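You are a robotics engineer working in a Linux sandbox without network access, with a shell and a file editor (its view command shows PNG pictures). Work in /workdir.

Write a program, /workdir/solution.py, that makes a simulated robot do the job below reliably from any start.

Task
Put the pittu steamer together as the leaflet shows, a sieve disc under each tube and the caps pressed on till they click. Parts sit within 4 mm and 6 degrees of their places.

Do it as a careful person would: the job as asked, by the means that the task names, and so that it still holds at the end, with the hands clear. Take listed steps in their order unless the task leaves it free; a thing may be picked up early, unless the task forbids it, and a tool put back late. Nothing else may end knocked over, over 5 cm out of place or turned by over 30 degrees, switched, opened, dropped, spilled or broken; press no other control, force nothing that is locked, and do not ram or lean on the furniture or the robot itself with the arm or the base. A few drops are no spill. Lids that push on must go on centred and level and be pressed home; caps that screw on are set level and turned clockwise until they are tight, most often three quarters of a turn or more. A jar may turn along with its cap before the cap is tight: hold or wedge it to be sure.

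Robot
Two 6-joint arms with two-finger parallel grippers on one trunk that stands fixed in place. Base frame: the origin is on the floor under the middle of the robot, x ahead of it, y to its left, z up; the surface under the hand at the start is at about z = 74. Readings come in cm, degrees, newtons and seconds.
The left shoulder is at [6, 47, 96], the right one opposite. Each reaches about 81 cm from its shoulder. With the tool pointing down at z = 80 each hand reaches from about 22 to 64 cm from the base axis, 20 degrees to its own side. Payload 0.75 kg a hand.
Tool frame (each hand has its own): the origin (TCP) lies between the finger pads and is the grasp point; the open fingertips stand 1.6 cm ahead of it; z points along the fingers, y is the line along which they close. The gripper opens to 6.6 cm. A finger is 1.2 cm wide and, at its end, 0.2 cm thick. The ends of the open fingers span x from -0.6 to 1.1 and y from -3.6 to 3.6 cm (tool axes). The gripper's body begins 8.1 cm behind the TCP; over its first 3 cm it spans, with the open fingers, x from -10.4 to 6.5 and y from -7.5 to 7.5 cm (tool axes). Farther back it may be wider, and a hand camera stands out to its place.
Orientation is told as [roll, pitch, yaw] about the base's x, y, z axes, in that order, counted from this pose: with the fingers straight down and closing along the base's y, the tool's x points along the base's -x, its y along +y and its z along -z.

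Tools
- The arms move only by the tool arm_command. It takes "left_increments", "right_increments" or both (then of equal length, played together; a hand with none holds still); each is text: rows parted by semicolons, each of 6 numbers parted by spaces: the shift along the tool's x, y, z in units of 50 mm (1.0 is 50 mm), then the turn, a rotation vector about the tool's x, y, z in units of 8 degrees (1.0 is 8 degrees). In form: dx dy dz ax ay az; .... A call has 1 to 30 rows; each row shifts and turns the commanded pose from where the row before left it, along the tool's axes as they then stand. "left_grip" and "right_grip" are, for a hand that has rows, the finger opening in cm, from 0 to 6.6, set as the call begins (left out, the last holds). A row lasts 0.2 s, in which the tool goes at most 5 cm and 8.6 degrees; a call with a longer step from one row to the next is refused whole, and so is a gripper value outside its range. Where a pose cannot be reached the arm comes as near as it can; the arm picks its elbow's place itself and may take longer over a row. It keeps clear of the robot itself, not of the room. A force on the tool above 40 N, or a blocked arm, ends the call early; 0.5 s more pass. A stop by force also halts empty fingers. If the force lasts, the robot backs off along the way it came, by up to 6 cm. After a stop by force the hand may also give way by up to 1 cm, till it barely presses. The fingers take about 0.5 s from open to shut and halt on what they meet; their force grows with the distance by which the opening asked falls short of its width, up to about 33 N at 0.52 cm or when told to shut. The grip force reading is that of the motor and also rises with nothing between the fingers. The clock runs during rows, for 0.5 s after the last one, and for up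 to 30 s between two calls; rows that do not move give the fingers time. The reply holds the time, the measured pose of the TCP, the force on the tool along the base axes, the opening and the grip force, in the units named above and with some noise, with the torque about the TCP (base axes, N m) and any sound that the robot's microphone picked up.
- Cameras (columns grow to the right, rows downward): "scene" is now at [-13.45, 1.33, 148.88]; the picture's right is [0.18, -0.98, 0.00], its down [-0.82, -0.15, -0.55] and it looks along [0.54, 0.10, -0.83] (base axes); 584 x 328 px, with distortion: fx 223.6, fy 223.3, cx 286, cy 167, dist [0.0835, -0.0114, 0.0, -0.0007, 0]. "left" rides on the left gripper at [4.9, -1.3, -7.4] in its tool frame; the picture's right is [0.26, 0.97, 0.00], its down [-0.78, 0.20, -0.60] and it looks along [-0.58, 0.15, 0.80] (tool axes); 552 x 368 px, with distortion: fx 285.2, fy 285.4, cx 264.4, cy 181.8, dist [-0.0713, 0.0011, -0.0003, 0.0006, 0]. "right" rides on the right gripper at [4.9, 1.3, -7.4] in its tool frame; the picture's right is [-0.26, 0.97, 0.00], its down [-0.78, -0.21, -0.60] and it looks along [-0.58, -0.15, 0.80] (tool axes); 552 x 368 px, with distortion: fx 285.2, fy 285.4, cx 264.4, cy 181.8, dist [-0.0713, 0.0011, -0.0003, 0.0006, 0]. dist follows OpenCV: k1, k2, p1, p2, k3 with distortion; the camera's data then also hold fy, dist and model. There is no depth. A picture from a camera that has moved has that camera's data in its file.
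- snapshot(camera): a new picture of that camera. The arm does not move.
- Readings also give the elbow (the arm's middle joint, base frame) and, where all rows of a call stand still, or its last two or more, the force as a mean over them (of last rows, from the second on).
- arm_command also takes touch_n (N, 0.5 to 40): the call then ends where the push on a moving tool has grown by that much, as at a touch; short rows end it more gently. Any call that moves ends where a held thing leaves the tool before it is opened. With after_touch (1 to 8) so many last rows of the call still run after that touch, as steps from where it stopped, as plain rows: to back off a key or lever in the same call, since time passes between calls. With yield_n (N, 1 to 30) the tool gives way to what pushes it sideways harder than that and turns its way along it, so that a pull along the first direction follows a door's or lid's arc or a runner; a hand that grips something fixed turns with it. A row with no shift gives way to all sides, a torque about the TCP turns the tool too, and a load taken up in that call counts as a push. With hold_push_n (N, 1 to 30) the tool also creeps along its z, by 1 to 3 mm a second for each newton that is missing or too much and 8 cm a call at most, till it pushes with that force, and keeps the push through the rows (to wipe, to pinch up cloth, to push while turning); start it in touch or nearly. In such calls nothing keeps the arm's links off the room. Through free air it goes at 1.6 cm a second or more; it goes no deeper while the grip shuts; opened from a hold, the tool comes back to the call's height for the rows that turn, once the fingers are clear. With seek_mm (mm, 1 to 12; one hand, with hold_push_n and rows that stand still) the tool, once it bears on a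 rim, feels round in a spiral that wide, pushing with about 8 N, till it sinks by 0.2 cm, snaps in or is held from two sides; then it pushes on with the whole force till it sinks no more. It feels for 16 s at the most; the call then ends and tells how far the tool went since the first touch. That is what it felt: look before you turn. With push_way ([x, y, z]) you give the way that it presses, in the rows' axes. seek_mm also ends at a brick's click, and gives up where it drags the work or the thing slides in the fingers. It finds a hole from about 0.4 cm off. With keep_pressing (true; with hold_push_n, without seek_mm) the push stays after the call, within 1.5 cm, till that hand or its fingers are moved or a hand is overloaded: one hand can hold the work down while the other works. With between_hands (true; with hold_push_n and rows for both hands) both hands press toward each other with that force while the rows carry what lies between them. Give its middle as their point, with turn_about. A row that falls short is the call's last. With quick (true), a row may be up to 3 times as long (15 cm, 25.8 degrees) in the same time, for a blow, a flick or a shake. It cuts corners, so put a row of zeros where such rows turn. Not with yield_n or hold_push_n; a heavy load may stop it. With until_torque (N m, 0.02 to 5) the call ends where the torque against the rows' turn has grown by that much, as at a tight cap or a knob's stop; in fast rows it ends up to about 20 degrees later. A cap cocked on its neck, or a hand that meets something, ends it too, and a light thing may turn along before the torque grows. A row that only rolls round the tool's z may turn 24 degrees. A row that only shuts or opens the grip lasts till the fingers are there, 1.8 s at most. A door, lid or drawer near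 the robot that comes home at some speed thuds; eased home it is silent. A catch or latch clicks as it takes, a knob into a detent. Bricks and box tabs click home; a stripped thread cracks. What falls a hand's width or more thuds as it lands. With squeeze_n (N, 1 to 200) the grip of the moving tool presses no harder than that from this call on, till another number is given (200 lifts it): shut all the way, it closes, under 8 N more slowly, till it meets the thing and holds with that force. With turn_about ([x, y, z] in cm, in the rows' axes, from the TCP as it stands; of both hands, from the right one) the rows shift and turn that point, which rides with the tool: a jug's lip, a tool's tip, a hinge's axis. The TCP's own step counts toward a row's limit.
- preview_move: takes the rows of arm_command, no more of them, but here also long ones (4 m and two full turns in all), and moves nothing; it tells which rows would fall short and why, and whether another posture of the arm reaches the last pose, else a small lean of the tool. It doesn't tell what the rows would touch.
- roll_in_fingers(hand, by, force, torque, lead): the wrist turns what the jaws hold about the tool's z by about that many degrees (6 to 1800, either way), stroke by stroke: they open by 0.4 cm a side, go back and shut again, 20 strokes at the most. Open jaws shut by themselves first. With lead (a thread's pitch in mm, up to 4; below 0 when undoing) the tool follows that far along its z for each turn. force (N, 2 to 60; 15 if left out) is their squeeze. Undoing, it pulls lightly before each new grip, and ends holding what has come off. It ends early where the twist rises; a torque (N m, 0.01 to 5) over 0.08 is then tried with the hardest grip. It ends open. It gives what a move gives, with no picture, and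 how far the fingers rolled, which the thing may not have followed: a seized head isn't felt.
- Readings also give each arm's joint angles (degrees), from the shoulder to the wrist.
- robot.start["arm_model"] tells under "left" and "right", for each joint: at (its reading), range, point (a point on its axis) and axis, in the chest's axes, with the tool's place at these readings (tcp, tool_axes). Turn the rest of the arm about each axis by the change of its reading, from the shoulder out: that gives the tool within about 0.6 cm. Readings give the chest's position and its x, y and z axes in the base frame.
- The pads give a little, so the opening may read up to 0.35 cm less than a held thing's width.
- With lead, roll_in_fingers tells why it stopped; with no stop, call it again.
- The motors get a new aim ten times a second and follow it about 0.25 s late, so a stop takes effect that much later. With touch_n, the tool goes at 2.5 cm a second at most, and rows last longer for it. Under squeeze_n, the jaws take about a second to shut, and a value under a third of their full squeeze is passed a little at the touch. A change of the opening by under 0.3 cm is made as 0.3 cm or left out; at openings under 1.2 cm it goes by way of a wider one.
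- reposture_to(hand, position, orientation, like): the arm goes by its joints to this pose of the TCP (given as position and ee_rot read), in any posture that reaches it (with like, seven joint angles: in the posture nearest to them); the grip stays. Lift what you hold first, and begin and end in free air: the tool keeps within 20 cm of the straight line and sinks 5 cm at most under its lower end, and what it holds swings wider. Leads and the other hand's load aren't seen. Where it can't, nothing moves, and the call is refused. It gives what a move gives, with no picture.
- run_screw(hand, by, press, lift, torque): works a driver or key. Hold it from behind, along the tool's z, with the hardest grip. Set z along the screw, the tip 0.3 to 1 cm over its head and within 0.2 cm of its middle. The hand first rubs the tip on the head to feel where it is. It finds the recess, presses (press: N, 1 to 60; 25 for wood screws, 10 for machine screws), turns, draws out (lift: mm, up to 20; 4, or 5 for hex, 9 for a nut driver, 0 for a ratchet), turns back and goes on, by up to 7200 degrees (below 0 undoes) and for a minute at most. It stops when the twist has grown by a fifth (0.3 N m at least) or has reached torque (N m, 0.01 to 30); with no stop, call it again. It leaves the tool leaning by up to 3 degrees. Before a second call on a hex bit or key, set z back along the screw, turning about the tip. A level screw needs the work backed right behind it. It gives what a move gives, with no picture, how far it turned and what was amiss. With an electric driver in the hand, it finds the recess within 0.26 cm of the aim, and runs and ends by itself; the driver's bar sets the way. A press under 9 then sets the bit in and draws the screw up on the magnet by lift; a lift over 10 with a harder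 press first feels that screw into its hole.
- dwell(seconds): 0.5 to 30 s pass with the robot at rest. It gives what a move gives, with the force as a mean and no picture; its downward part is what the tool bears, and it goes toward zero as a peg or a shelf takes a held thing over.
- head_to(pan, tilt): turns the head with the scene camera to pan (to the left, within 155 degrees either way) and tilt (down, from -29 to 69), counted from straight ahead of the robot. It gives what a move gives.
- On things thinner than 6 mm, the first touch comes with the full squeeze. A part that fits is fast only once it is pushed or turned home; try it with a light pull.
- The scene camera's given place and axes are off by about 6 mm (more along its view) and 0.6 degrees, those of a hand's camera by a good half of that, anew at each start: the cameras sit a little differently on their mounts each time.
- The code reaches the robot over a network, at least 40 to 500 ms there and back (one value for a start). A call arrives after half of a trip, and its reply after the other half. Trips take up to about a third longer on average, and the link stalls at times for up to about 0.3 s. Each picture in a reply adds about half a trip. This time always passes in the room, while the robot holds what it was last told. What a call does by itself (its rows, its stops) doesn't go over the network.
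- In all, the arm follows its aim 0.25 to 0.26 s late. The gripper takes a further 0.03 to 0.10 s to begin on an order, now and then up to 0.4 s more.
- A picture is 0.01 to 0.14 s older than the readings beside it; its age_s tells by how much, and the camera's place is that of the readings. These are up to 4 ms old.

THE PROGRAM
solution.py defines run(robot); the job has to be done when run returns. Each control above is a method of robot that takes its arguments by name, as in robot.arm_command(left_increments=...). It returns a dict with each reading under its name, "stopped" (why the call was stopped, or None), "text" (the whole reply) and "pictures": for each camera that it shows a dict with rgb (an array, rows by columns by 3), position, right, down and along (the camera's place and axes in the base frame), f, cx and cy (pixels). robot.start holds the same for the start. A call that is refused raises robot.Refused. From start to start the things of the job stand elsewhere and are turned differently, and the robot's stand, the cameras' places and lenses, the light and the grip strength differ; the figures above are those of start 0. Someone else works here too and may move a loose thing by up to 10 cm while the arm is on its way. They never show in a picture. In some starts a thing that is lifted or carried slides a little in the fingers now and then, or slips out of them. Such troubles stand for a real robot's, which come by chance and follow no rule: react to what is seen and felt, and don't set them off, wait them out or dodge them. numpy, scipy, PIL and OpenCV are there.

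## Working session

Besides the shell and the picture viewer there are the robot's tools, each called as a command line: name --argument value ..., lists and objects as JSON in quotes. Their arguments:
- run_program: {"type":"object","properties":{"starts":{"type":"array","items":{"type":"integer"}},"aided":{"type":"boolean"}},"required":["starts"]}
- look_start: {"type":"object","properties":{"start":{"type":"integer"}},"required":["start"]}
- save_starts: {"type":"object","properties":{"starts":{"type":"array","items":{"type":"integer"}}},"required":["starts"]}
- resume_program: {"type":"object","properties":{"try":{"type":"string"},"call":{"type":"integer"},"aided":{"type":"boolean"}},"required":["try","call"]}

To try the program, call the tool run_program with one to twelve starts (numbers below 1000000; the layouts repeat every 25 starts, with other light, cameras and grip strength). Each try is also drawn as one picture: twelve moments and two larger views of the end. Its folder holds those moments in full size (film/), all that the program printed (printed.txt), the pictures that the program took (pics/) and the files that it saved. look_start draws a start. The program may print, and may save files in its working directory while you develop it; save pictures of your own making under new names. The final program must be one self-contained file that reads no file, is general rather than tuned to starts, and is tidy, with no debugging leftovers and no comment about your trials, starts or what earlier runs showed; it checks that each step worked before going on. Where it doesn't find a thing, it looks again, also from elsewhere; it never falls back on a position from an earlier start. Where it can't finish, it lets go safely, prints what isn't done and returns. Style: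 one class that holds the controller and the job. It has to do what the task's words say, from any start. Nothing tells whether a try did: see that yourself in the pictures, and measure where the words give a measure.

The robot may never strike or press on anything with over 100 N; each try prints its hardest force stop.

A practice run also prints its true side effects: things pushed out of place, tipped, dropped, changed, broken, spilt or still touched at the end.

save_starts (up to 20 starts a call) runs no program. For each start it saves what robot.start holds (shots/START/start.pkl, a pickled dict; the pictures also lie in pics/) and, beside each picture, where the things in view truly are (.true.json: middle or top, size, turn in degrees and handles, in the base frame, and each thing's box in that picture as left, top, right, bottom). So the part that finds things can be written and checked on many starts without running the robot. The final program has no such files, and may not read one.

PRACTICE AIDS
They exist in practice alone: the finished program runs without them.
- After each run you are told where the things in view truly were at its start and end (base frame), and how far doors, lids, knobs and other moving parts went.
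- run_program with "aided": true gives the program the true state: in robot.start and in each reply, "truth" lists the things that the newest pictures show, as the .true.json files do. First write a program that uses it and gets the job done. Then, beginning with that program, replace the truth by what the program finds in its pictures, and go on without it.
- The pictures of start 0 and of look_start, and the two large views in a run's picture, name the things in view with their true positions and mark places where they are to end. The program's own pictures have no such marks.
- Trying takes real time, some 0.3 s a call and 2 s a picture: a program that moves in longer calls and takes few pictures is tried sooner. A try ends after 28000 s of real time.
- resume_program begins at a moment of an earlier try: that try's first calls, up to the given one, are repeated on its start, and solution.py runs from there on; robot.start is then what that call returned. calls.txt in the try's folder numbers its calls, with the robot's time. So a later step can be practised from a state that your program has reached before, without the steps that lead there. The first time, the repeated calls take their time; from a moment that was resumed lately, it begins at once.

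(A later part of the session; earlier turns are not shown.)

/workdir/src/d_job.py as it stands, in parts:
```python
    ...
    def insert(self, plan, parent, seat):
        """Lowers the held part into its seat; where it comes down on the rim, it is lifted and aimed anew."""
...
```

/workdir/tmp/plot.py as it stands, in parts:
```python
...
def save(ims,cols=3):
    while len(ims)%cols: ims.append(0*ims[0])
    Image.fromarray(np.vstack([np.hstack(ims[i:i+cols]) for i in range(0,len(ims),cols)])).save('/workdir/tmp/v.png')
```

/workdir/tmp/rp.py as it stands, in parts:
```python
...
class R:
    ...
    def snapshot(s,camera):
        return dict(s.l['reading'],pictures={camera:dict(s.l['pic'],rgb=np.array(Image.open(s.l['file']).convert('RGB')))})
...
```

run_program --starts '[100,101,102,103,104,105,106,107,108,109,110,111]' --aided false

```text
start 100: the program ran to its end; ended at 877 s after 476 calls; force stops 0; side effects: none; picture: runs/021_start100/film.png
truly, at the start (base frame, cm): steamer pot middle [42.7, 12.3, 78.4], turned 88.0 degrees; steamer lid middle [54.1, 33.3, 77.0], turned 175.0 degrees; valve weight middle [39.6, 30.1, 75.2], turned 85.0 degrees; sieve disc middle [28.7, -4.8, 75.2], turned 174.0 degrees; pittu tube middle [60.1, 12.7, 80.2], turned -156.0 degrees; sieve disc middle [58.0, -25.6, 75.2], turned -60.0 degrees; pittu tube middle [57.6, -3.3, 80.2], turned 174.0 degrees; sieve disc middle [29.4, -26.9, 75.2], turned -120.0 degrees; pittu tube middle [56.0, -15.5, 80.2], turned 51.0 degrees; tube cap middle [46.5, -4.8, 75.7], turned 79.0 degrees; tube cap middle [38.2, -7.0, 75.7], turned 86.0 degrees; tube cap middle [39.9, -16.0, 75.7], turned 33.0 degrees; brass cockerel middle [36.0, -32.9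, 77.4], turned -90.0 degrees
truly, at the end (base frame, cm): steamer pot middle [42.7, 12.3, 78.4], turned 88.0 degrees; steamer lid middle [42.7, 12.3, 85.0], turned 147.0 degrees; valve weight middle [42.7, 12.3, 88.0], turned 68.0 degrees; pittu tube middle [40.3, 16.9, 89.6], turned -119.0 degrees; pittu tube middle [39.9, 8.1, 89.6], turned -150.0 degrees; pittu tube middle [47.8, 12.1, 89.6], turned 103.0 degrees; tube cap middle [40.3, 16.9, 96.4], turned 112.0 degrees; tube cap middle [47.8, 12.1, 96.4], turned 105.0 degrees; tube cap middle [39.9, 8.1, 96.4], turned 70.0 degrees; bulbous stem middle [34.0, -47.0, 76.8], turned 90.0 degrees; ribbed stem middle [34.0, -40.0, 76.1], turned 90.0 degrees; brass cockerel middle [36.0, -32.9, 77.4], turned -90.0 degrees; lamp foot middle [44.0, -61.0, 83.1], turned 90.0 degrees; five-armed crown middle [49.1, -41.5, 75.1], turned -90.0 degrees; oil cup middle [34.0, -75.0, 75.1], turned 90.0 degrees
The steamer is put together.

start 101: the program ran to its end; ended at 951 s after 440 calls; force stops 0; side effects: none; picture: runs/021_start101/film.png
truly, at the start (base frame, cm): steamer pot middle [49.0, 14.5, 78.4], turned 90.0 degrees; steamer lid middle [59.5, 35.8, 77.0], turned 103.0 degrees; valve weight middle [34.6, 23.3, 75.2], turned 106.0 degrees; sieve disc middle [28.6, 12.3, 75.2], turned 98.0 degrees; pittu tube middle [64.7, 0.9, 80.2], turned -162.0 degrees; sieve disc middle [58.7, -7.1, 75.2], turned 113.0 degrees; pittu tube middle [58.2, -21.4, 80.2], turned -4.0 degrees; sieve disc middle [48.5, -2.3, 75.2], turned -38.0 degrees; pittu tube middle [67.2, -15.9, 80.2], turned -63.0 degrees; tube cap middle [64.0, 10.1, 75.7], turned -28.0 degrees; tube cap middle [38.3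, -2.2, 75.7], turned 57.0 degrees; tube cap middle [37.8, -19.4, 75.7], turned -93.0 degrees; brass cockerel middle [41.0, -27.9, 77.4], turned -90.0 degrees; ribbed stem middle [39.0, -35.0, 76.1], turned 90.0 degrees
truly, at the end (base frame, cm): steamer pot middle [50.7, 26.1, 78.4], turned 88.0 degrees; steamer lid middle [50.8, 26.2, 85.0], turned 63.0 degrees; valve weight middle [50.8, 26.2, 88.0], turned 105.0 degrees; pittu tube middle [46.2, 28.5, 89.6], turned -134.0 degrees; pittu tube middle [55.0, 29.0, 89.6], turned 77.0 degrees; pittu tube middle [51.0, 21.1, 89.6], turned -13.0 degrees; tube cap middle [55.0, 29.0, 96.4], turned -1.0 degrees; tube cap middle [51.0, 21.1, 96.4], turned 83.0 degrees; tube cap middle [46.2, 28.5, 96.4], turned -62.0 degrees; bulbous stem middle [39.0, -42.0, 76.8], turned 90.0 degrees; ribbed stem middle [39.0, -35.0, 76.1], turned 90.0 degrees; lamp foot middle [49.0, -56.0, 83.1], turned 90.0 degrees; brass cockerel middle [41.0, -27.9, 77.4], turned -90.0 degrees; oil cup middle [39.0, -70.0, 75.1], turned 90.0 degrees; five-armed crown middle [54.1, -36.5, 75.1], turned -90.0 degrees; oil cup middle [49.4, -70.0, 75.1], turned 90.0 degrees
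The steamer is put together.

start 102: the program ran to its end; ended at 941 s after 469 calls; force stops 0; side effects: none; picture: runs/021_start102/film.png
truly, at the start (base frame, cm): steamer pot middle [44.2, 10.2, 78.4], turned 88.0 degrees; steamer lid middle [51.9, 34.6, 77.0], turned 59.0 degrees; valve weight middle [27.1, 5.7, 75.2], turned 176.0 degrees; sieve disc middle [39.6, -5.5, 75.2], turned 81.0 degrees; pittu tube middle [60.2, -3.7, 80.2], turned 39.0 degrees; sieve disc middle [34.9, -14.5, 75.2], turned -125.0 degrees; pittu tube middle [61.1, -16.8, 80.2], turned 59.0 degrees; sieve disc middle [30.9, -21.7, 75.2], turned 90.0 degrees; pittu tube middle [71.9, -24.9, 80.2], turned 54.0 degrees; tube cap middle [50.4, -11.1, 75.7], turned -87.0 degrees; tube cap middle [24.4, -6.2, 75.7], turned -80.0 degrees; tube cap middle [43.7, -21.6, 75.7], turned 171.0 degrees; brass cockerel middle [36.0, -32.9, 77.4], turned -90.0 degrees; ribbed stem middle [34.0, -40.0, 76.1], turned 90.0 degrees; bulbous stem middle [34.0, -47.0, 76.8], turned 90.0 degrees; five-armed crown middle [49.1, -41.5, 75.1], turned -90.0 degrees
truly, at the end (base frame, cm): steamer pot middle [44.2, 10.2, 78.4], turned 88.0 degrees; steamer lid middle [44.3, 10.2, 85.0], turned 31.0 degrees; valve weight middle [44.3, 10.2, 88.0], turned 176.0 degrees; pittu tube middle [41.9, 5.7, 89.6], turned 81.0 degrees; pittu tube middle [49.4, 10.3, 89.6], turned 104.0 degrees; pittu tube middle [41.7, 14.6, 89.6], turned 121.0 degrees; tube cap middle [41.7, 14.6, 96.4], turned -43.0 degrees; tube cap middle [49.4, 10.3, 96.4], turned 41.0 degrees; tube cap middle [41.8, 5.7, 96.4], turned -141.0 degrees; bulbous stem middle [34.0, -47.0, 76.8], turned 90.0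 degrees; ribbed stem middle [34.0, -40.0, 76.1], turned 90.0 degrees; brass cockerel middle [36.0, -32.9, 77.4], turned -90.0 degrees; lamp foot middle [44.0, -61.0, 83.1], turned 90.0 degrees; five-armed crown middle [49.1, -41.5, 75.1], turned -90.0 degrees; oil cup middle [34.0, -75.0, 75.1], turned 90.0 degrees; oil cup middle [44.4, -75.0, 75.1], turned 90.0 degrees
The steamer is put together.

start 103: the program ran to its end; ended at 1144 s after 500 calls; force stops 0; side effects: none; picture: runs/021_start103/film.png
truly, at the start (base frame, cm): steamer pot middle [46.1, 14.4, 78.4], turned 89.0 degrees; steamer lid middle [53.9, 36.6, 77.0], turned -94.0 degrees; valve weight middle [33.9, 33.4, 75.2], turned 50.0 degrees; sieve disc middle [27.7, 17.8, 75.2], turned -125.0 degrees; pittu tube middle [63.1, 18.8, 80.2], turned -92.0 degrees; sieve disc middle [53.0, -19.5, 75.2], turned 87.0 degrees; pittu tube middle [58.7, -11.5, 80.2], turned 108.0 degrees; sieve disc middle [30.9, -8.0, 75.2], turned -124.0 degrees; pittu tube middle [67.5, -23.5, 80.2], turned -13.0 degrees; tube cap middle [46.6, -3.3, 75.7], turned -43.0 degrees; tube cap middle [61.0, 5.6, 75.7], turned 19.0 degrees; tube cap middle [27.3, -20.1, 75.7], turned -28.0 degrees; brass cockerel middle [36.0, -27.9, 77.4], turned -90.0 degrees; ribbed stem middle [34.0, -35.0, 76.1], turned 90.0 degrees; bulbous stem middle [34.0, -42.0, 76.8], turned 90.0 degrees; five-armed crown middle [49.1, -36.5, 75.1], turned -90.0 degrees
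truly, at the end (base frame, cm): steamer pot middle [44.9, 18.5, 78.4], turned 87.0 degrees; steamer lid middle [44.9, 18.6, 85.0], turned -77.0 degrees; valve weight middle [44.9, 18.6, 88.0], turned 37.0 degrees; pittu tube middle [49.8, 19.7, 89.6], turned -95.0 degrees; pittu tube middle [43.4, 13.7, 89.6], turned 167.0 degrees; pittu tube middle [41.4, 22.3, 89.6], turned 61.0 degrees; tube cap middle [43.4, 13.7, 96.4], turned -34.0 degrees; tube cap middle [49.8, 19.7, 96.4], turned 38.0 degrees; tube cap middle [41.4, 22.3, 96.4], turned 15.0 degrees; bulbous stem middle [34.0, -42.0, 76.8], turned 90.0 degrees; ribbed stem middle [34.0, -35.0, 76.1], turned 90.0 degrees; lamp foot middle [44.0, -56.0, 83.1], turned 90.0 degrees; brass cockerel middle [36.0, -27.9, 77.4], turned -90.0 degrees; five-armed crown middle [49.1, -36.5, 75.1], turned -90.0 degrees; oil cup middle [34.0, -70.0, 75.1], turned 90.0 degrees; oil cup middle [44.4, -70.0, 75.1], turned 90.0 degrees
The steamer is put together.

start 104: the program ran to its end; ended at 1019 s after 479 calls; force stops 0; side effects: none; picture: runs/021_start104/film.png
truly, at the start (base frame, cm): steamer pot middle [49.8, 4.9, 78.4], turned 92.0 degrees; steamer lid middle [58.2, 31.3, 77.0], turned 156.0 degrees; valve weight middle [33.3, 2.5, 75.2], turned -87.0 degrees; sieve disc middle [34.0, -5.9, 75.2], turned 71.0 degrees; pittu tube middle [65.8, -6.3, 80.2], turned 48.0 degrees; sieve disc middle [69.0, -20.0, 75.2], turned -65.0 degrees; pittu tube middle [56.1, -23.1, 80.2], turned 95.0 degrees; sieve disc middle [39.7, -29.2, 75.2], turned -32.0 degrees; pittu tube middle [72.5, -30.6, 80.2], turned -74.0 degrees; tube cap middle [32.9, -18.1, 75.7], turned -13.0 degrees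; tube cap middle [51.6, -15.4, 75.7], turned 95.0 degrees; tube cap middle [51.3, -32.9, 75.7], turned -160.0 degrees; brass cockerel middle [41.0, -37.9, 77.4], turned -90.0 degrees; ribbed stem middle [39.0, -45.0, 76.1], turned 90.0 degrees; bulbous stem middle [39.0, -52.0, 76.8], turned 90.0 degrees; five-armed crown middle [54.1, -46.5, 75.1], turned -90.0 degrees
truly, at the end (base frame, cm): steamer pot middle [49.8, 4.9, 78.4], turned 92.0 degrees; steamer lid middle [49.7, 4.8, 85.0], turned 161.0 degrees; valve weight middle [49.7, 4.8, 88.0], turned -87.0 degrees; pittu tube middle [46.4, 8.7, 89.6], turned 74.0 degrees; pittu tube middle [54.7, 5.8, 89.6], turned 145.0 degrees; pittu tube middle [48.0, 0.0, 89.6], turned -48.0 degrees; tube cap middle [54.7, 5.8, 96.4], turned 21.0 degrees; tube cap middle [48.0, 0.0, 96.4], turned 109.0 degrees; tube cap middle [46.4, 8.7, 96.4], turned -91.0 degrees; bulbous stem middle [39.0, -52.0, 76.8], turned 90.0 degrees; ribbed stem middle [39.0, -45.0, 76.1], turned 90.0 degrees; brass cockerel middle [41.0, -37.9, 77.4], turned -90.0 degrees; five-armed crown middle [54.1, -46.5, 75.1], turned -90.0 degrees; lamp foot middle [49.0, -66.0, 83.1], turned 90.0 degrees
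The steamer is put together.

start 105: the program ran to its end; ended at 756 s after 381 calls; force stops 0; side effects: none; picture: runs/021_start105/film.png
truly, at the start (base frame, cm): steamer pot middle [43.7, 27.0, 78.4], turned 91.0 degrees; steamer lid middle [47.8, 48.4, 77.0], turned -170.0 degrees; valve weight middle [28.5, 37.1, 75.2], turned 54.0 degrees; pittu tube middle [28.6, 11.8, 80.2], turned -63.0 degrees; sieve disc middle [36.1, -6.6, 75.2], turned 161.0 degrees; pittu tube middle [43.4, 10.4, 80.2], turned -53.0 degrees; sieve disc middle [54.4, 2.0, 75.2], turned 162.0 degrees; pittu tube middle [62.7, -15.5, 80.2], turned 116.0 degrees; tube cap middle [56.0, -5.9, 75.7], turned -93.0 degrees; tube cap middle [45.1, 0.7, 75.7], turned 94.0 degrees; tube cap middle [48.4, -9.8, 75.7], turned 88.0 degrees; brass cockerel middle [36.0, -17.9, 77.4], turned -90.0 degrees; ribbed stem middle [34.0, -25.0, 76.1], turned 90.0 degrees; five-armed crown middle [49.1, -26.5, 75.1], turned -90.0 degrees; bulbous stem middle [34.0, -32.0, 76.8], turned 90.0 degrees; leaflet middle [77.7, 18.8, 87.3], turned -90.0 degrees
truly, at the end (base frame, cm): steamer pot middle [40.4, 24.3, 78.4], turned 92.0 degrees; steamer lid middle [40.3, 24.2, 85.0], turned 176.0 degrees; valve weight middle [40.3, 24.3, 88.0], turned 44.0 degrees; pittu tube middle [39.9, 19.2, 89.6], turned -45.0 degrees; pittu tube middle [44.9, 26.5, 89.6], turned -37.0 degrees; pittu tube middle [36.0, 27.1, 89.6], turned 159.0 degrees; tube cap middle [36.0, 27.1, 96.4], turned -63.0 degrees; tube cap middle [44.9, 26.5, 96.4], turned 116.0 degrees; tube cap middle [39.9, 19.2, 96.4], turned 115.0 degrees; lamp foot middle [44.0, -46.0, 83.1], turned 90.0 degrees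; bulbous stem middle [34.0, -32.0, 76.8], turned 90.0 degrees; oil cup middle [34.0, -60.0, 75.1], turned 90.0 degrees; oil cup middle [44.4, -60.0, 75.1], turned 90.0 degrees; ribbed stem middle [34.0, -25.0, 76.1], turned 90.0 degrees; oil cup middle [39.2, -67.6, 75.1], turned 90.0 degrees; oil cup middle [54.8, -60.0, 75.1], turned 90.0 degrees
The steamer is put together.

start 106: the program ran to its end; ended at 832 s after 440 calls; force stops 0; side effects: none; picture: runs/021_start106/film.png
truly, at the start (base frame, cm): steamer pot middle [44.0, 9.5, 78.4], turned 90.0 degrees; steamer lid middle [47.4, 36.2, 77.0], turned 160.0 degrees; valve weight middle [31.6, 21.5, 75.2], turned -98.0 degrees; sieve disc middle [37.7, -4.7, 75.2], turned 110.0 degrees; pittu tube middle [60.6, 6.4, 80.2], turned 162.0 degrees; sieve disc middle [30.2, 13.4, 75.2], turned -91.0 degrees; pittu tube middle [47.7, -27.2, 80.2], turned -111.0 degrees; sieve disc middle [32.1, -23.8, 75.2], turned 72.0 degrees; pittu tube middle [25.6, -4.0, 80.2], turned 32.0 degrees; tube cap middle [42.0, -14.4, 75.7], turned -45.0 degrees; tube cap middle [61.1, -8.6, 75.7], turned -42.0 degrees; tube cap middle [52.0, -12.9, 75.7], turned -177.0 degrees; brass cockerel middle [36.0, -32.9, 77.4], turned -90.0 degrees; ribbed stem middle [34.0, -40.0, 76.1], turned 90.0 degrees; five-armed crown middle [49.1, -41.5, 75.1], turned -90.0 degrees; bulbous stem middle [34.0, -47.0, 76.8], turned 90.0 degrees
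truly, at the end (base frame, cm): steamer pot middle [44.0, 9.5, 78.4], turned 90.0 degrees; steamer lid middle [43.9, 9.4, 85.0], turned 160.0 degrees; valve weight middle [43.9, 9.4, 88.0], turned -68.0 degrees; pittu tube middle [48.9, 10.3, 89.6], turned 158.0 degrees; pittu tube middle [40.6, 13.3, 89.6], turned -44.0 degrees; pittu tube middle [42.1, 4.6, 89.6], turned 51.0 degrees; tube cap middle [48.9, 10.3, 96.4], turned -11.0 degrees; tube cap middle [40.6, 13.3, 96.4], turned 1.0 degrees; tube cap middle [42.1, 4.6, 96.4], turned -146.0 degrees; bulbous stem middle [34.0, -47.0, 76.8], turned 90.0 degrees; ribbed stem middle [34.0, -40.0, 76.1], turned 90.0 degrees; brass cockerel middle [36.0, -32.9, 77.4], turned -90.0 degrees; lamp foot middle [44.0, -61.0, 83.1], turned 90.0 degrees; five-armed crown middle [49.1, -41.5, 75.1], turned -90.0 degrees; oil cup middle [34.0, -75.0, 75.1], turned 90.0 degrees; oil cup middle [44.4, -75.0, 75.1], turned 90.0 degrees
The steamer is put together.

start 107: the program ran to its end; ended at 973 s after 526 calls; force stops 0; side effects: none; picture: runs/021_start107/film.png
truly, at the start (base frame, cm): steamer pot middle [42.4, 9.2, 78.4], turned 87.0 degrees; steamer lid middle [50.1, 30.7, 77.0], turned -7.0 degrees; valve weight middle [59.4, 17.5, 75.2], turned 60.0 degrees; sieve disc middle [27.3, 0.7, 75.2], turned 59.0 degrees; pittu tube middle [59.9, 3.7, 80.2], turned -69.0 degrees; sieve disc middle [33.7, -15.7, 75.2], turned -168.0 degrees; pittu tube middle [60.1, -14.0, 80.2], turned 1.0 degrees; sieve disc middle [41.8, -21.2, 75.2], turned -180.0 degrees; pittu tube middle [72.8, -21.7, 80.2], turned 46.0 degrees; tube cap middle [35.4, -7.3, 75.7], turned 99.0 degrees; tube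 cap middle [48.6, -10.3, 75.7], turned 109.0 degrees; tube cap middle [51.3, -26.5, 75.7], turned 163.0 degrees; brass cockerel middle [36.0, -32.9, 77.4], turned -90.0 degrees; ribbed stem middle [34.0, -40.0, 76.1], turned 90.0 degrees; five-armed crown middle [49.1, -41.5, 75.1], turned -90.0 degrees; bulbous stem middle [34.0, -47.0, 76.8], turned 90.0 degrees
truly, at the end (base frame, cm): steamer pot middle [42.4, 9.2, 78.4], turned 87.0 degrees; steamer lid middle [42.3, 9.2, 85.0], turned -64.0 degrees; valve weight middle [42.3, 9.3, 88.0], turned 42.0 degrees; pittu tube middle [46.9, 11.5, 89.6], turned -73.0 degrees; pittu tube middle [42.0, 4.1, 89.6], turned 52.0 degrees; pittu tube middle [38.1, 12.1, 89.6], turned 101.0 degrees; tube cap middle [42.0, 4.1, 96.4], turned 96.0 degrees; tube cap middle [46.9, 11.5, 96.4], turned 161.0 degrees; tube cap middle [38.1, 12.1, 96.4], turned -147.0 degrees; bulbous stem middle [34.0, -47.0, 76.8], turned 90.0 degrees; ribbed stem middle [34.0, -40.0, 76.1], turned 90.0 degrees; brass cockerel middle [36.0, -32.9, 77.4], turned -90.0 degrees; lamp foot middle [44.0, -61.0, 83.1], turned 90.0 degrees; five-armed crown middle [49.1, -41.5, 75.1], turned -90.0 degrees; oil cup middle [34.0, -75.0, 75.1], turned 90.0 degrees; oil cup middle [44.4, -75.0, 75.1], turned 90.0 degrees
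The steamer is put together.

start 108: the program ran to its end; ended at 954 s after 476 calls; force stops 0; side effects: none; picture: runs/021_start108/film.png
truly, at the start (base frame, cm): steamer pot middle [44.0, 9.5, 78.4], turned 90.0 degrees; steamer lid middle [44.9, 30.6, 77.0], turned 84.0 degrees; valve weight middle [27.4, 7.2, 75.2], turned 179.0 degrees; sieve disc middle [26.7, -0.9, 75.2], turned 79.0 degrees; pittu tube middle [61.5, -1.6, 80.2], turned -123.0 degrees; sieve disc middle [39.0, -10.2, 75.2], turned 139.0 degrees; pittu tube middle [61.0, 15.7, 80.2], turned 109.0 degrees; sieve disc middle [32.2, -26.5, 75.2], turned -2.0 degrees; pittu tube middle [64.8, -14.8, 80.2], turned 174.0 degrees; tube cap middle [53.9, -19.3, 75.7], turned 175.0 degrees; tube cap middle [50.4, -8.7, 75.7], turned 128.0 degrees; tube cap middle [29.2, -13.4, 75.7], turned 77.0 degrees; brass cockerel middle [36.0, -32.9, 77.4], turned -90.0 degrees; ribbed stem middle [34.0, -40.0, 76.1], turned 90.0 degrees; bulbous stem middle [34.0, -47.0, 76.8], turned 90.0 degrees; five-armed crown middle [49.1, -41.5, 75.1], turned -90.0 degrees
truly, at the end (base frame, cm): steamer pot middle [44.0, 9.5, 78.4], turned 90.0 degrees; steamer lid middle [44.1, 9.4, 85.0], turned 63.0 degrees; valve weight middle [44.1, 9.5, 88.0], turned -179.0 degrees; pittu tube middle [39.5, 11.8, 89.6], turned -79.0 degrees; pittu tube middle [44.4, 4.3, 89.6], turned 92.0 degrees; pittu tube middle [48.4, 12.2, 89.6], turned -137.0 degrees; tube cap middle [39.5, 11.8, 96.4], turned -139.0 degrees; tube cap middle [48.4, 12.2, 96.4], turned -179.0 degrees; tube cap middle [44.4, 4.3, 96.4], turned 97.0 degrees; bulbous stem middle [34.0, -47.0, 76.8], turned 90.0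 degrees; ribbed stem middle [34.0, -40.0, 76.1], turned 90.0 degrees; brass cockerel middle [36.0, -32.9, 77.4], turned -90.0 degrees; lamp foot middle [44.0, -61.0, 83.1], turned 90.0 degrees; five-armed crown middle [49.1, -41.5, 75.1], turned -90.0 degrees; oil cup middle [34.0, -75.0, 75.1], turned 90.0 degrees
The steamer is put together.

start 109: the program ran to its end; ended at 1544 s after 785 calls; force stops 0; side effects: none; picture: runs/021_start109/film.png
truly, at the start (base frame, cm): steamer pot middle [44.0, 4.5, 78.4], turned 90.0 degrees; steamer lid middle [53.1, 26.6, 77.0], turned 110.0 degrees; valve weight middle [57.4, 7.0, 75.2], turned 4.0 degrees; sieve disc middle [29.1, 1.6, 75.2], turned 174.0 degrees; pittu tube middle [60.4, -18.8, 80.2], turned -173.0 degrees; sieve disc middle [53.4, -11.1, 75.2], turned -21.0 degrees; pittu tube middle [40.4, -11.4, 80.2], turned -134.0 degrees; sieve disc middle [32.8, -30.1, 75.2], turned 49.0 degrees; pittu tube middle [65.4, 3.7, 80.2], turned -3.0 degrees; tube cap middle [32.2, -18.6, 75.7], turned -1.0 degrees; tube cap middle [50.4, -28.2, 75.7], turned 71.0 degrees; tube cap middle [41.5, -28.9, 75.7], turned -22.0 degrees; brass cockerel middle [36.0, -37.9, 77.4], turned -90.0 degrees; ribbed stem middle [34.0, -45.0, 76.1], turned 90.0 degrees
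truly, at the end (base frame, cm): steamer pot middle [39.7, 11.3, 78.4], turned 89.0 degrees; steamer lid middle [39.2, 12.7, 85.7], turned 49.0 degrees; valve weight middle [39.5, 12.1, 88.6], turned -6.0 degrees; sieve disc middle [38.1, 7.8, 84.1], turned 168.0 degrees; pittu tube middle [60.4, -18.8, 80.2], turned -173.0 degrees; sieve disc middle [35.3, 15.9, 86.0], turned 63.0 degrees; pittu tube middle [34.1, -3.1, 80.2], turned -117.0 degrees; sieve disc middle [44.0, 14.5, 85.0], turned 144.0 degrees; pittu tube middle [65.4, 3.7, 80.2], turned -3.0 degrees; tube cap middle [32.2, -18.6, 75.7], turned -1.0 degrees; tube cap middle [50.4, -28.2, 75.7], turned 71.0 degrees; tube cap middle [41.5, -28.9, 75.7], turned -22.0 degrees; bulbous stem middle [34.0, -52.0, 76.8], turned 90.0 degrees; ribbed stem middle [34.0, -45.0, 76.1], turned 90.0 degrees; brass cockerel middle [36.0, -37.9, 77.4], turned -90.0 degrees; five-armed crown middle [49.1, -46.5, 75.1], turned -90.0 degrees
Stopped, because the tube does not go in. Not in place: tube, tube, tube, cap, cap, cap.

start 110: the program ran to its end; ended at 830 s after 456 calls; force stops 0; side effects: none; picture: runs/021_start110/film.png
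truly, at the start (base frame, cm): steamer pot middle [41.6, 21.6, 78.4], turned 87.0 degrees; steamer lid middle [56.1, 45.0, 77.0], turned -162.0 degrees; valve weight middle [40.2, 36.5, 75.2], turned -179.0 degrees; sieve disc middle [59.3, -13.2, 75.2], turned 145.0 degrees; pittu tube middle [53.4, -1.6, 80.2], turned 151.0 degrees; sieve disc middle [29.0, -15.4, 75.2], turned -102.0 degrees; pittu tube middle [63.1, 7.5, 80.2], turned -138.0 degrees; sieve disc middle [42.8, 0.3, 75.2], turned -74.0 degrees; pittu tube middle [61.8, -3.7, 80.2], turned -10.0 degrees; tube cap middle [61.3, 23.8, 75.7], turned -63.0 degrees; tube cap middle [29.7, 4.7, 75.7], turned -157.0 degrees; tube cap middle [46.0, -13.1, 75.7], turned 60.0 degrees; brass cockerel middle [36.0, -22.9, 77.4], turned -90.0 degrees; ribbed stem middle [34.0, -30.0, 76.1], turned 90.0 degrees; bulbous stem middle [34.0, -37.0, 76.8], turned 90.0 degrees; five-armed crown middle [49.1, -31.5, 75.1], turned -90.0 degrees
truly, at the end (base frame, cm): steamer pot middle [41.6, 21.6, 78.4], turned 87.0 degrees; steamer lid middle [41.6, 21.6, 85.0], turned 167.0 degrees; valve weight middle [41.6, 21.6, 88.0], turned -151.0 degrees; pittu tube middle [46.4, 23.0, 89.6], turned 178.0 degrees; pittu tube middle [40.5, 16.6, 89.6], turned -145.0 degrees; pittu tube middle [37.9, 25.1, 89.6], turned 21.0 degrees; tube cap middle [40.5, 16.6, 96.4], turned -82.0 degrees; tube cap middle [46.4, 23.0, 96.4], turned -127.0 degrees; tube cap middle [37.9, 25.1, 96.4], turned 98.0 degrees; bulbous stem middle [34.0, -37.0, 76.8], turned 90.0 degrees; lamp foot middle [44.0, -51.0, 83.1], turned 90.0 degrees; ribbed stem middle [34.0, -30.0, 76.1], turned 90.0 degrees; oil cup middle [34.0, -65.0, 75.1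], turned 90.0 degrees; oil cup middle [44.4, -65.0, 75.1], turned 90.0 degrees; brass cockerel middle [36.0, -22.9, 77.4], turned -90.0 degrees; five-armed crown middle [49.1, -31.5, 75.1], turned -90.0 degrees
The steamer is put together.

start 111: the program ran to its end; ended at 726 s after 371 calls; force stops 0; side effects: none; picture: runs/021_start111/film.png
truly, at the start (base frame, cm): steamer pot middle [46.5, 5.8, 78.4], turned 86.0 degrees; steamer lid middle [47.9, 29.6, 77.0], turned -69.0 degrees; valve weight middle [33.2, 17.1, 75.2], turned -18.0 degrees; sieve disc middle [26.1, 7.6, 75.2], turned -29.0 degrees; pittu tube middle [62.5, -29.9, 80.2], turned 131.0 degrees; pittu tube middle [52.4, -11.7, 80.2], turned -85.0 degrees; sieve disc middle [54.1, -29.7, 75.2], turned 12.0 degrees; pittu tube middle [60.8, -17.9, 80.2], turned 58.0 degrees; tube cap middle [32.0, -20.4, 75.7], turned 6.0 degrees; tube cap middle [41.4, -14.8, 75.7], turned 63.0 degrees; tube cap middle [43.5, -27.1, 75.7], turned -7.0 degrees; brass cockerel middle [36.0, -37.9, 77.4], turned -90.0 degrees; ribbed stem middle [34.0, -45.0, 76.1], turned 90.0 degrees; five-armed crown middle [49.1, -46.5, 75.1], turned -90.0 degrees; bulbous stem middle [34.0, -52.0, 76.8], turned 90.0 degrees
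truly, at the end (base frame, cm): steamer pot middle [39.1, -0.4, 78.4], turned 85.0 degrees; steamer lid middle [39.1, -0.5, 85.0], turned -90.0 degrees; valve weight middle [39.1, -0.5, 88.0], turned -27.0 degrees; pittu tube middle [36.6, 3.9, 89.6], turned 174.0 degrees; sieve disc middle [36.5, -5.0, 84.4], turned -30.0 degrees; pittu tube middle [44.3, -0.5, 89.6], turned -72.0 degrees; sieve disc middle [44.3, -0.7, 84.4], turned 13.0 degrees; pittu tube middle [36.5, -4.9, 89.6], turned 84.0 degrees; tube cap middle [44.3, -0.5, 96.4], turned 11.0 degrees; tube cap middle [36.5, -4.9, 96.4], turned 46.0 degrees; tube cap middle [36.6, 3.9, 96.4], turned 23.0 degrees; bulbous stem middle [34.0, -52.0, 76.8], turned 90.0 degrees; ribbed stem middle [34.0, -45.0, 76.1], turned 90.0 degrees; brass cockerel middle [36.0, -37.9, 77.4], turned -90.0 degrees; five-armed crown middle [49.1, -46.5, 75.1], turned -90.0 degrees; lamp foot middle [44.0, -66.0, 83.1], turned 90.0 degrees
The steamer is put together.
```

View /workdir/runs/021_start109/film.png

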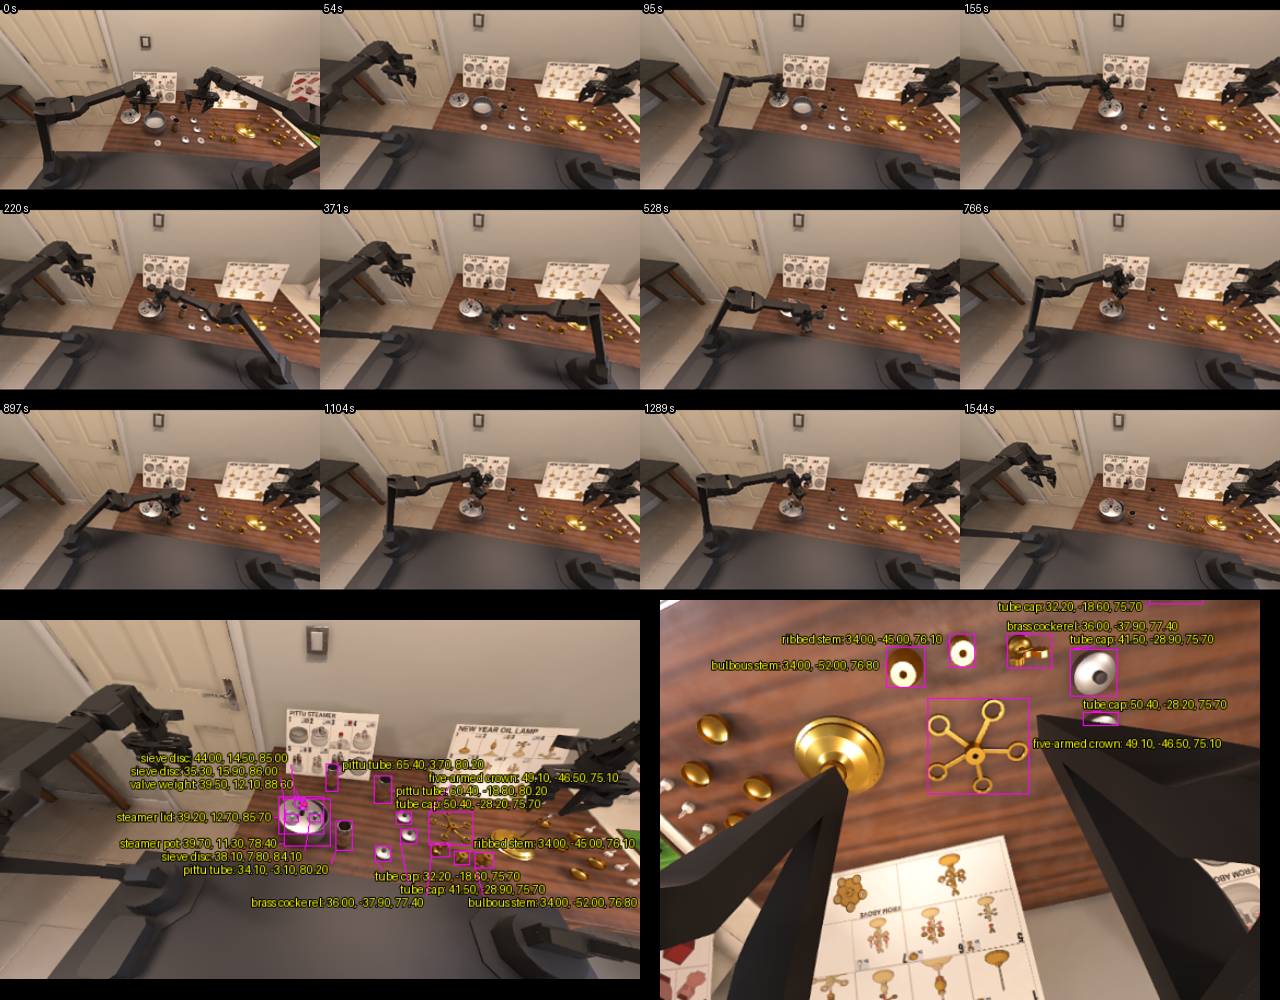

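```bash
cd /workdir && cp solution.py final_v1.py && ls runs/021_start109 runs/021_start109/pics | head -20; head -c 1500 runs/021_start109/calls.txt; wc -l runs/021_start109/calls.txt
```

```text
runs/021_start109:
calls.txt
film
film.png
pics
printed.txt
solution.py

runs/021_start109/pics:
000_left.json
000_left.png
000_right.json
000_right.png
000_scene.json
000_scene.png
002_left.json
002_left.png
005_left.json
005_left.png
007_right.json
1 1.6 s arm_command
2 1.8 s snapshot
3 7.6 s arm_command
4 7.8 s snapshot
5 9.2 s arm_command
6 9.4 s snapshot
7 15.0 s arm_command
8 15.2 s snapshot
9 16.6 s head_to
10 16.8 s snapshot
11 20.9 s arm_command
12 21.1 s snapshot
13 25.8 s arm_command
14 26.0 s snapshot
15 30.7 s arm_command
16 32.2 s arm_command
17 32.4 s snapshot
18 36.4 s arm_command
19 36.5 s snapshot
20 40.8 s arm_command
21 41.0 s snapshot
22 44.2 s arm_command
23 47.5 s arm_command
24 47.7 s snapshot
25 53.8 s arm_command
26 58.1 s arm_command
27 58.3 s snapshot
28 62.4 s arm_command
29 63.9 s arm_command
30 64.1 s snapshot
31 68.0 s arm_command
32 68.2 s snapshot
33 71.3 s arm_command
34 71.5 s snapshot
35 73.8 s arm_command
36 76.7 s arm_command
37 76.9 s snapshot
38 82.5 s arm_command
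39 86.6 s arm_command
40 89.5 s arm_command
41 89.6 s snapshot
42 91.6 s arm_command
43 91.8 s snapshot
44 94.6 s arm_command
45 95.9 s arm_command
46 97.2 s arm_command
47 97.4 s snapshot
48 100.0 s arm_command
49 104.4 s arm_command
50 104.5 s snapshot
51 107.7 s arm_command
52 109.0 s arm_command
53 111.2 s arm_command
54 111.3 s snapshot
55 114.1 s arm_command
56 116.2 s arm_command
57 118.3 s arm_command
58 120.4 s arm_command
59 128.8 s arm_command
60 130.1 s arm_command
61 131.6 s arm_command
62 131.7 s snapshot
63 135.4 s arm_command
64 137.6 s arm_command
65 137.8 s snapshot
66 139.8 s arm_command
67 140.0 s snapshot
68 143.0 s arm_command
69 144.4 s arm_command
70 145.7 s arm_command
71 145.8 s snapshot
72 148.1785 runs/021_start109/calls.txt
```

```bash
cd /workdir && ls runs/021_start109/pics/*.png | wc -l; ls runs/021_start109/pics/*.png | sed 's/.*\///; s/.png//' | tr '\n' ' ' | cut -c1-900; sed -n 72,130p runs/021_start109/calls.txt | tr '\n' ';' | sed 's/arm_command/A/g; s/snapshot/S/g'
```

```text
171
000_left 000_right 000_scene 002_left 005_left 007_right 010_right 012_scene 014_left 017_left 021_left 023_left 026_left 030_left 034_right 038_right 041_right 043_right 047_right 053_left 055_left 060_left 064_left 069_left 080_left 084_left 086_left 091_left 095_left 100_left 106_left 113_right 115_right 119_right 123_right 127_right 142_right 146_right 148_right 152_right 156_right 160_right 167_left 169_left 175_left 179_left 183_left 189_left 196_left 202_right 204_right 208_right 213_right 217_right 224_left 232_right 234_right 240_left 242_left 246_left 249_left 253_left 255_left 258_left 262_left 266_left 268_left 272_left 275_left 278_left 280_left 284_left 288_left 291_left 294_left 298_left 301_left 304_left 306_left 309_left 314_left 317_left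 319_left 323_left 326_left 330_left 332_left 335_left 339_left 342_left 344_left 349_left 353_left 356_left 361_left 368_left 374_righ
72 148.1 s A;73 151.0 s A;74 152.3 s A;75 152.4 s S;76 154.7 s A;77 156.0 s A;78 158.1 s A;79 158.3 s S;80 161.1 s A;81 163.2 s A;82 165.4 s A;83 166.9 s A;84 167.1 s S;85 170.5 s A;86 175.0 s A;87 181.4 s A;88 184.5 s A;89 184.7 s S;90 187.0 s A;91 187.2 s S;92 190.0 s A;93 191.3 s A;94 192.6 s A;95 192.8 s S;96 195.6 s A;97 198.2 s A;98 198.4 s S;99 201.0 s A;100 202.3 s A;101 204.6 s A;102 204.8 s S;103 207.6 s A;104 209.7 s A;105 211.8 s A;106 213.9 s A;107 216.2 s A;108 218.3 s A;109 220.5 s A;110 222.8 s A;111 224.9 s A;112 227.0 s A;113 228.3 s A;114 229.8 s A;115 230.0 s S;116 247.7 s A;117 249.7 s A;118 249.9 s S;119 252.1 s A;120 252.3 s S;121 255.5 s A;122 257.2 s A;123 258.5 s A;124 258.7 s S;125 263.6 s A;126 264.9 s A;127 265.3 s S;128 268.0 s A;129 269.3 s A;130 270.8 s A;
```

```bash
cd /workdir && python3 - <<'EOF'
import sys; sys.path.insert(0,'tmp')
import numpy as np,cv2
from PIL import Image
names='055_left 060_left 064_left 069_left 080_left 100_left 106_left 113_right 115_right 123_right 127_right 142_right'.split()
ims=[]
for n in names:
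    im=np.array(Image.open(f'runs/021_start109/pics/{n}.png').convert('RGB')); cv2.putText(im,n,(5,20),0,0.6,(0,255,0),2); ims.append(im)
Image.fromarray(np.vstack([np.hstack(ims[i:i+3]) for i in range(0,12,3)])).save('tmp/v.png')
EOF
```

```text
(no output)
```

View /workdir/tmp/v.png

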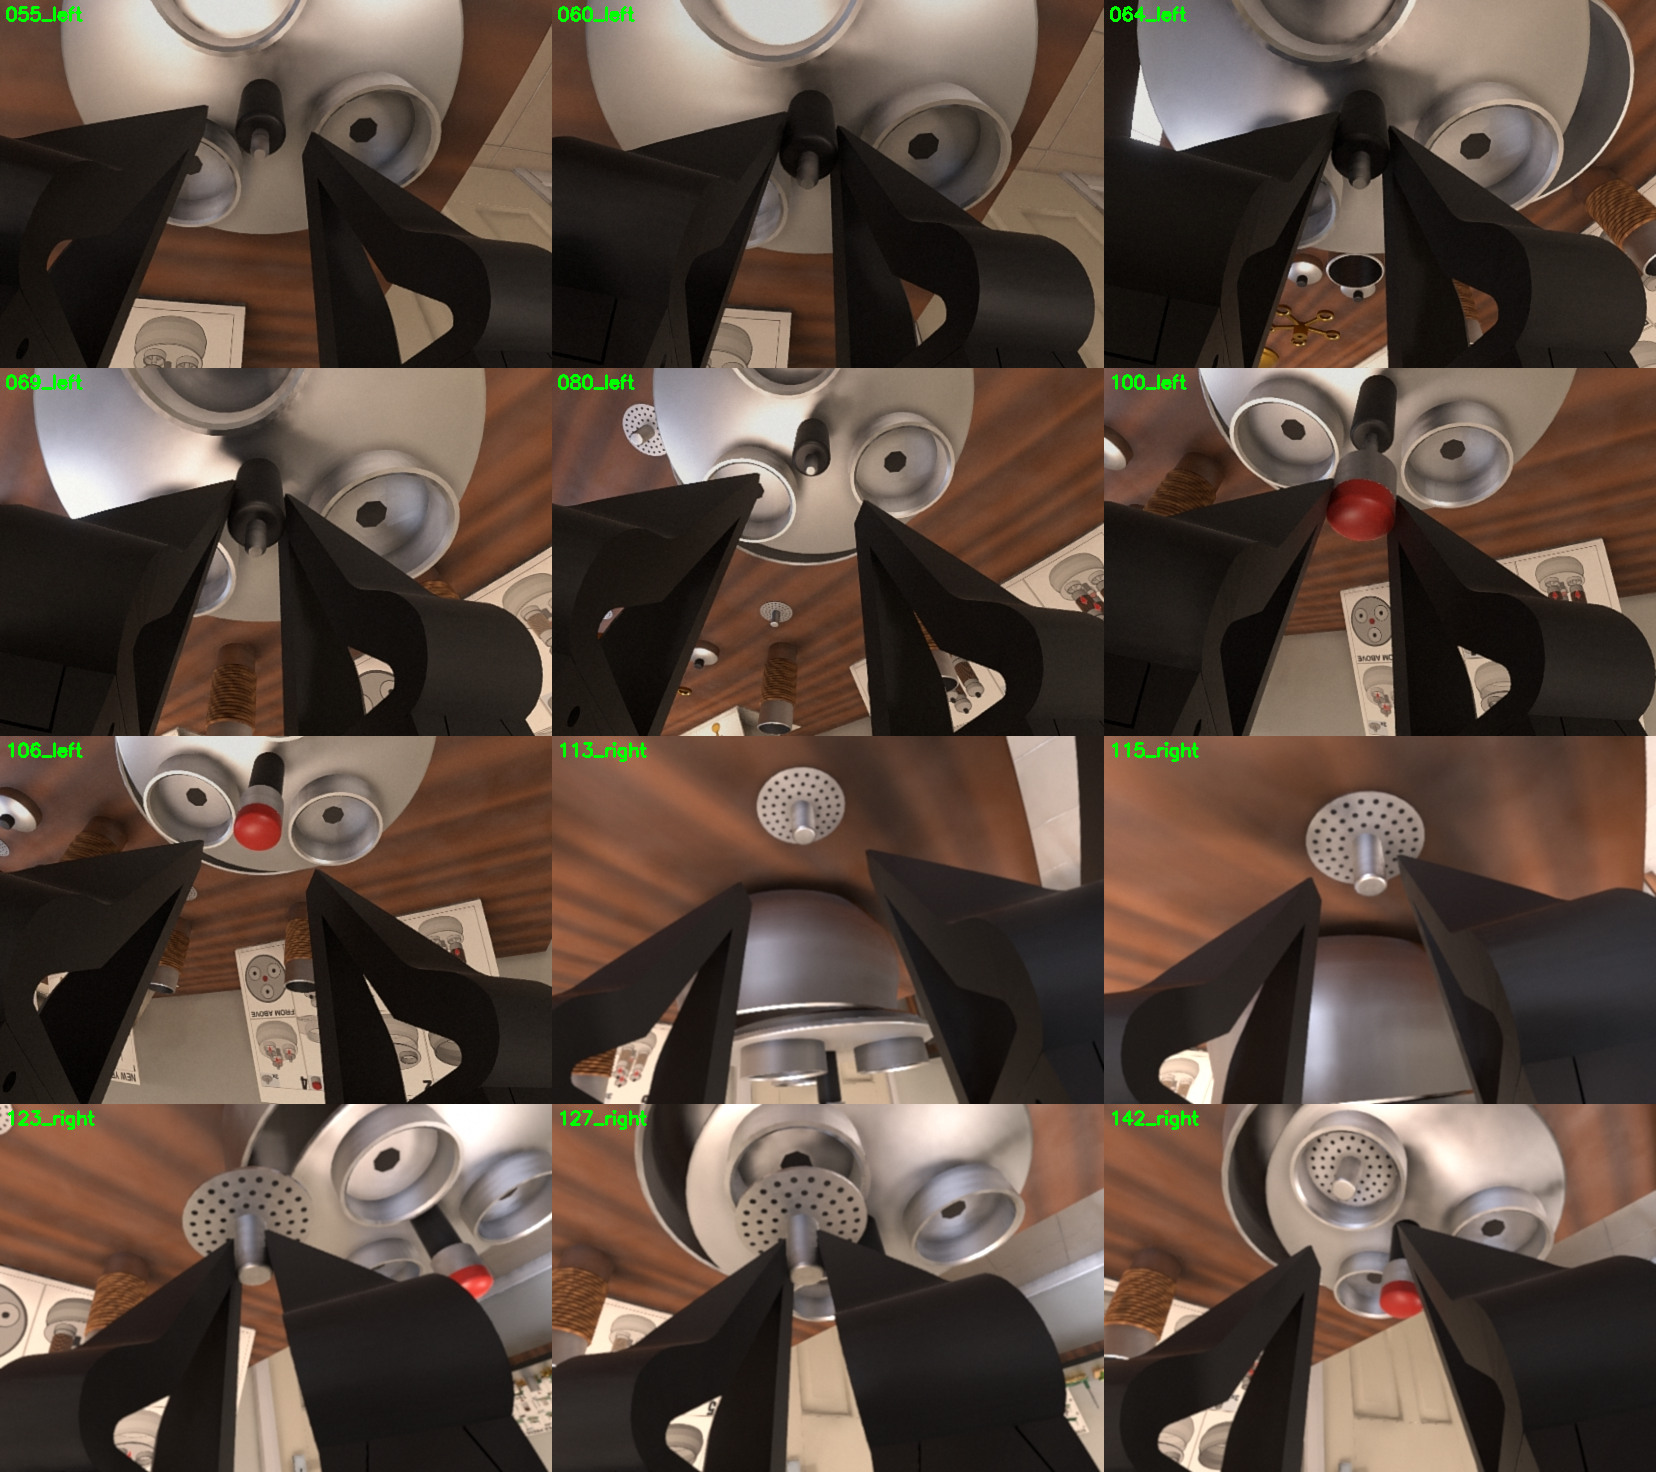

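```bash
cd /workdir && cat > solution.py <<'EOF'
def run(robot):
    print(robot.start['left_position'], robot.start['left_ee_rot'], robot.start['left_ft_force'], robot.start['left_wrist_torque'])
    r = robot.snapshot(camera='scene')
    for t in r['truth']:
        if t['name'].startswith('steamer'): print(t['name'], t['centre'], t['tilt'])
    r = robot.snapshot(camera='left')
EOF
```

```text
(no output)
```

resume_program --try "runs/021_start109" --call 58 --aided true

```text
start 109: the program ran to its end; ended at 121 s after 2 calls; force stops 0; side effects: steamer lid is still touched; picture: runs/022_start109/film.png
truly, at the start (base frame, cm): steamer pot middle [44.0, 4.5, 78.4], turned 90.0 degrees; steamer lid middle [53.1, 26.6, 77.0], turned 110.0 degrees; valve weight middle [57.4, 7.0, 75.2], turned 4.0 degrees; sieve disc middle [29.1, 1.6, 75.2], turned 174.0 degrees; pittu tube middle [60.4, -18.8, 80.2], turned -173.0 degrees; sieve disc middle [53.4, -11.1, 75.2], turned -21.0 degrees; pittu tube middle [40.4, -11.4, 80.2], turned -134.0 degrees; sieve disc middle [32.8, -30.1, 75.2], turned 49.0 degrees; pittu tube middle [65.4, 3.7, 80.2], turned -3.0 degrees; tube cap middle [32.2, -18.6, 75.7], turned -1.0 degrees; tube cap middle [50.4, -28.2, 75.7], turned 71.0 degrees; tube cap middle [41.5, -28.9, 75.7], turned -22.0 degrees; brass cockerel middle [36.0, -37.9, 77.4], turned -90.0 degrees; ribbed stem middle [34.0, -45.0, 76.1], turned 90.0 degrees
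truly, at the end (base frame, cm): steamer pot middle [44.0, 4.5, 78.4], turned 90.0 degrees; steamer lid middle [44.0, 4.4, 85.2], turned 55.0 degrees; sieve disc middle [29.1, 1.6, 75.2], turned 174.0 degrees; pittu tube middle [60.4, -18.8, 80.2], turned -173.0 degrees; sieve disc middle [53.4, -11.1, 75.2], turned -21.0 degrees; pittu tube middle [40.4, -11.4, 80.2], turned -134.0 degrees; sieve disc middle [32.8, -30.1, 75.2], turned 49.0 degrees; pittu tube middle [65.4, 3.7, 80.2], turned -3.0 degrees; tube cap middle [32.2, -18.6, 75.7], turned -1.0 degrees; tube cap middle [50.4, -28.2, 75.7], turned 71.0 degrees; tube cap middle [41.5, -28.9, 75.7], turned -22.0 degrees; bulbous stem middle [34.0, -52.0, 76.8], turned 90.0 degrees; ribbed stem middle [34.0, -45.0, 76.1], turned 90.0 degrees; brass cockerel middle [36.0, -37.9, 77.4], turned -90.0 degrees; leaflet middle [81.6, 6.6, 87.3], turned -89.0 degrees; five-armed crown middle [49.1, -46.5, 75.1], turned -90.0 degrees
[44.23, 4.4, 86.92] [-1.6, 0.1, -60.3] [3.7, -4.0, -1.1] [0.06, 0.09, 0.0]
steamer pot [44.0, 4.5, 78.4] 0
steamer lid [44.0, 4.4, 85.2] 1
```

resume_program --try "runs/021_start109" --call 59 --aided true

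```text
start 109: the program ran to its end; ended at 129 s after 2 calls; force stops 0; side effects: steamer lid is still touched; picture: runs/023_start109/film.png
truly, at the start (base frame, cm): steamer pot middle [44.0, 4.5, 78.4], turned 90.0 degrees; steamer lid middle [53.1, 26.6, 77.0], turned 110.0 degrees; valve weight middle [57.4, 7.0, 75.2], turned 4.0 degrees; sieve disc middle [29.1, 1.6, 75.2], turned 174.0 degrees; pittu tube middle [60.4, -18.8, 80.2], turned -173.0 degrees; sieve disc middle [53.4, -11.1, 75.2], turned -21.0 degrees; pittu tube middle [40.4, -11.4, 80.2], turned -134.0 degrees; sieve disc middle [32.8, -30.1, 75.2], turned 49.0 degrees; pittu tube middle [65.4, 3.7, 80.2], turned -3.0 degrees; tube cap middle [32.2, -18.6, 75.7], turned -1.0 degrees; tube cap middle [50.4, -28.2, 75.7], turned 71.0 degrees; tube cap middle [41.5, -28.9, 75.7], turned -22.0 degrees; brass cockerel middle [36.0, -37.9, 77.4], turned -90.0 degrees; ribbed stem middle [34.0, -45.0, 76.1], turned 90.0 degrees
truly, at the end (base frame, cm): steamer pot middle [39.8, 11.2, 78.4], turned 89.0 degrees; steamer lid middle [38.7, 13.7, 85.8], turned 55.0 degrees; valve weight middle [57.4, 7.0, 75.2], turned 4.0 degrees; sieve disc middle [29.1, 1.6, 75.2], turned 174.0 degrees; pittu tube middle [60.4, -18.8, 80.2], turned -173.0 degrees; sieve disc middle [53.4, -11.1, 75.2], turned -21.0 degrees; pittu tube middle [40.4, -11.4, 80.2], turned -134.0 degrees; sieve disc middle [32.8, -30.1, 75.2], turned 49.0 degrees; pittu tube middle [65.4, 3.7, 80.2], turned -3.0 degrees; tube cap middle [32.2, -18.6, 75.7], turned -1.0 degrees; tube cap middle [50.4, -28.2, 75.7], turned 71.0 degrees; tube cap middle [41.5, -28.9, 75.7], turned -22.0 degrees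; bulbous stem middle [34.0, -52.0, 76.8], turned 90.0 degrees; ribbed stem middle [34.0, -45.0, 76.1], turned 90.0 degrees; brass cockerel middle [36.0, -37.9, 77.4], turned -90.0 degrees; five-armed crown middle [49.1, -46.5, 75.1], turned -90.0 degrees
[38.8, 13.62, 87.47] [-1.5, -0.6, -60.0] [4.9, -6.0, -2.8] [0.09, -0.04, 0.08]
steamer pot [39.8, 11.2, 78.4] 0
steamer lid [38.7, 13.7, 85.8] 0
```

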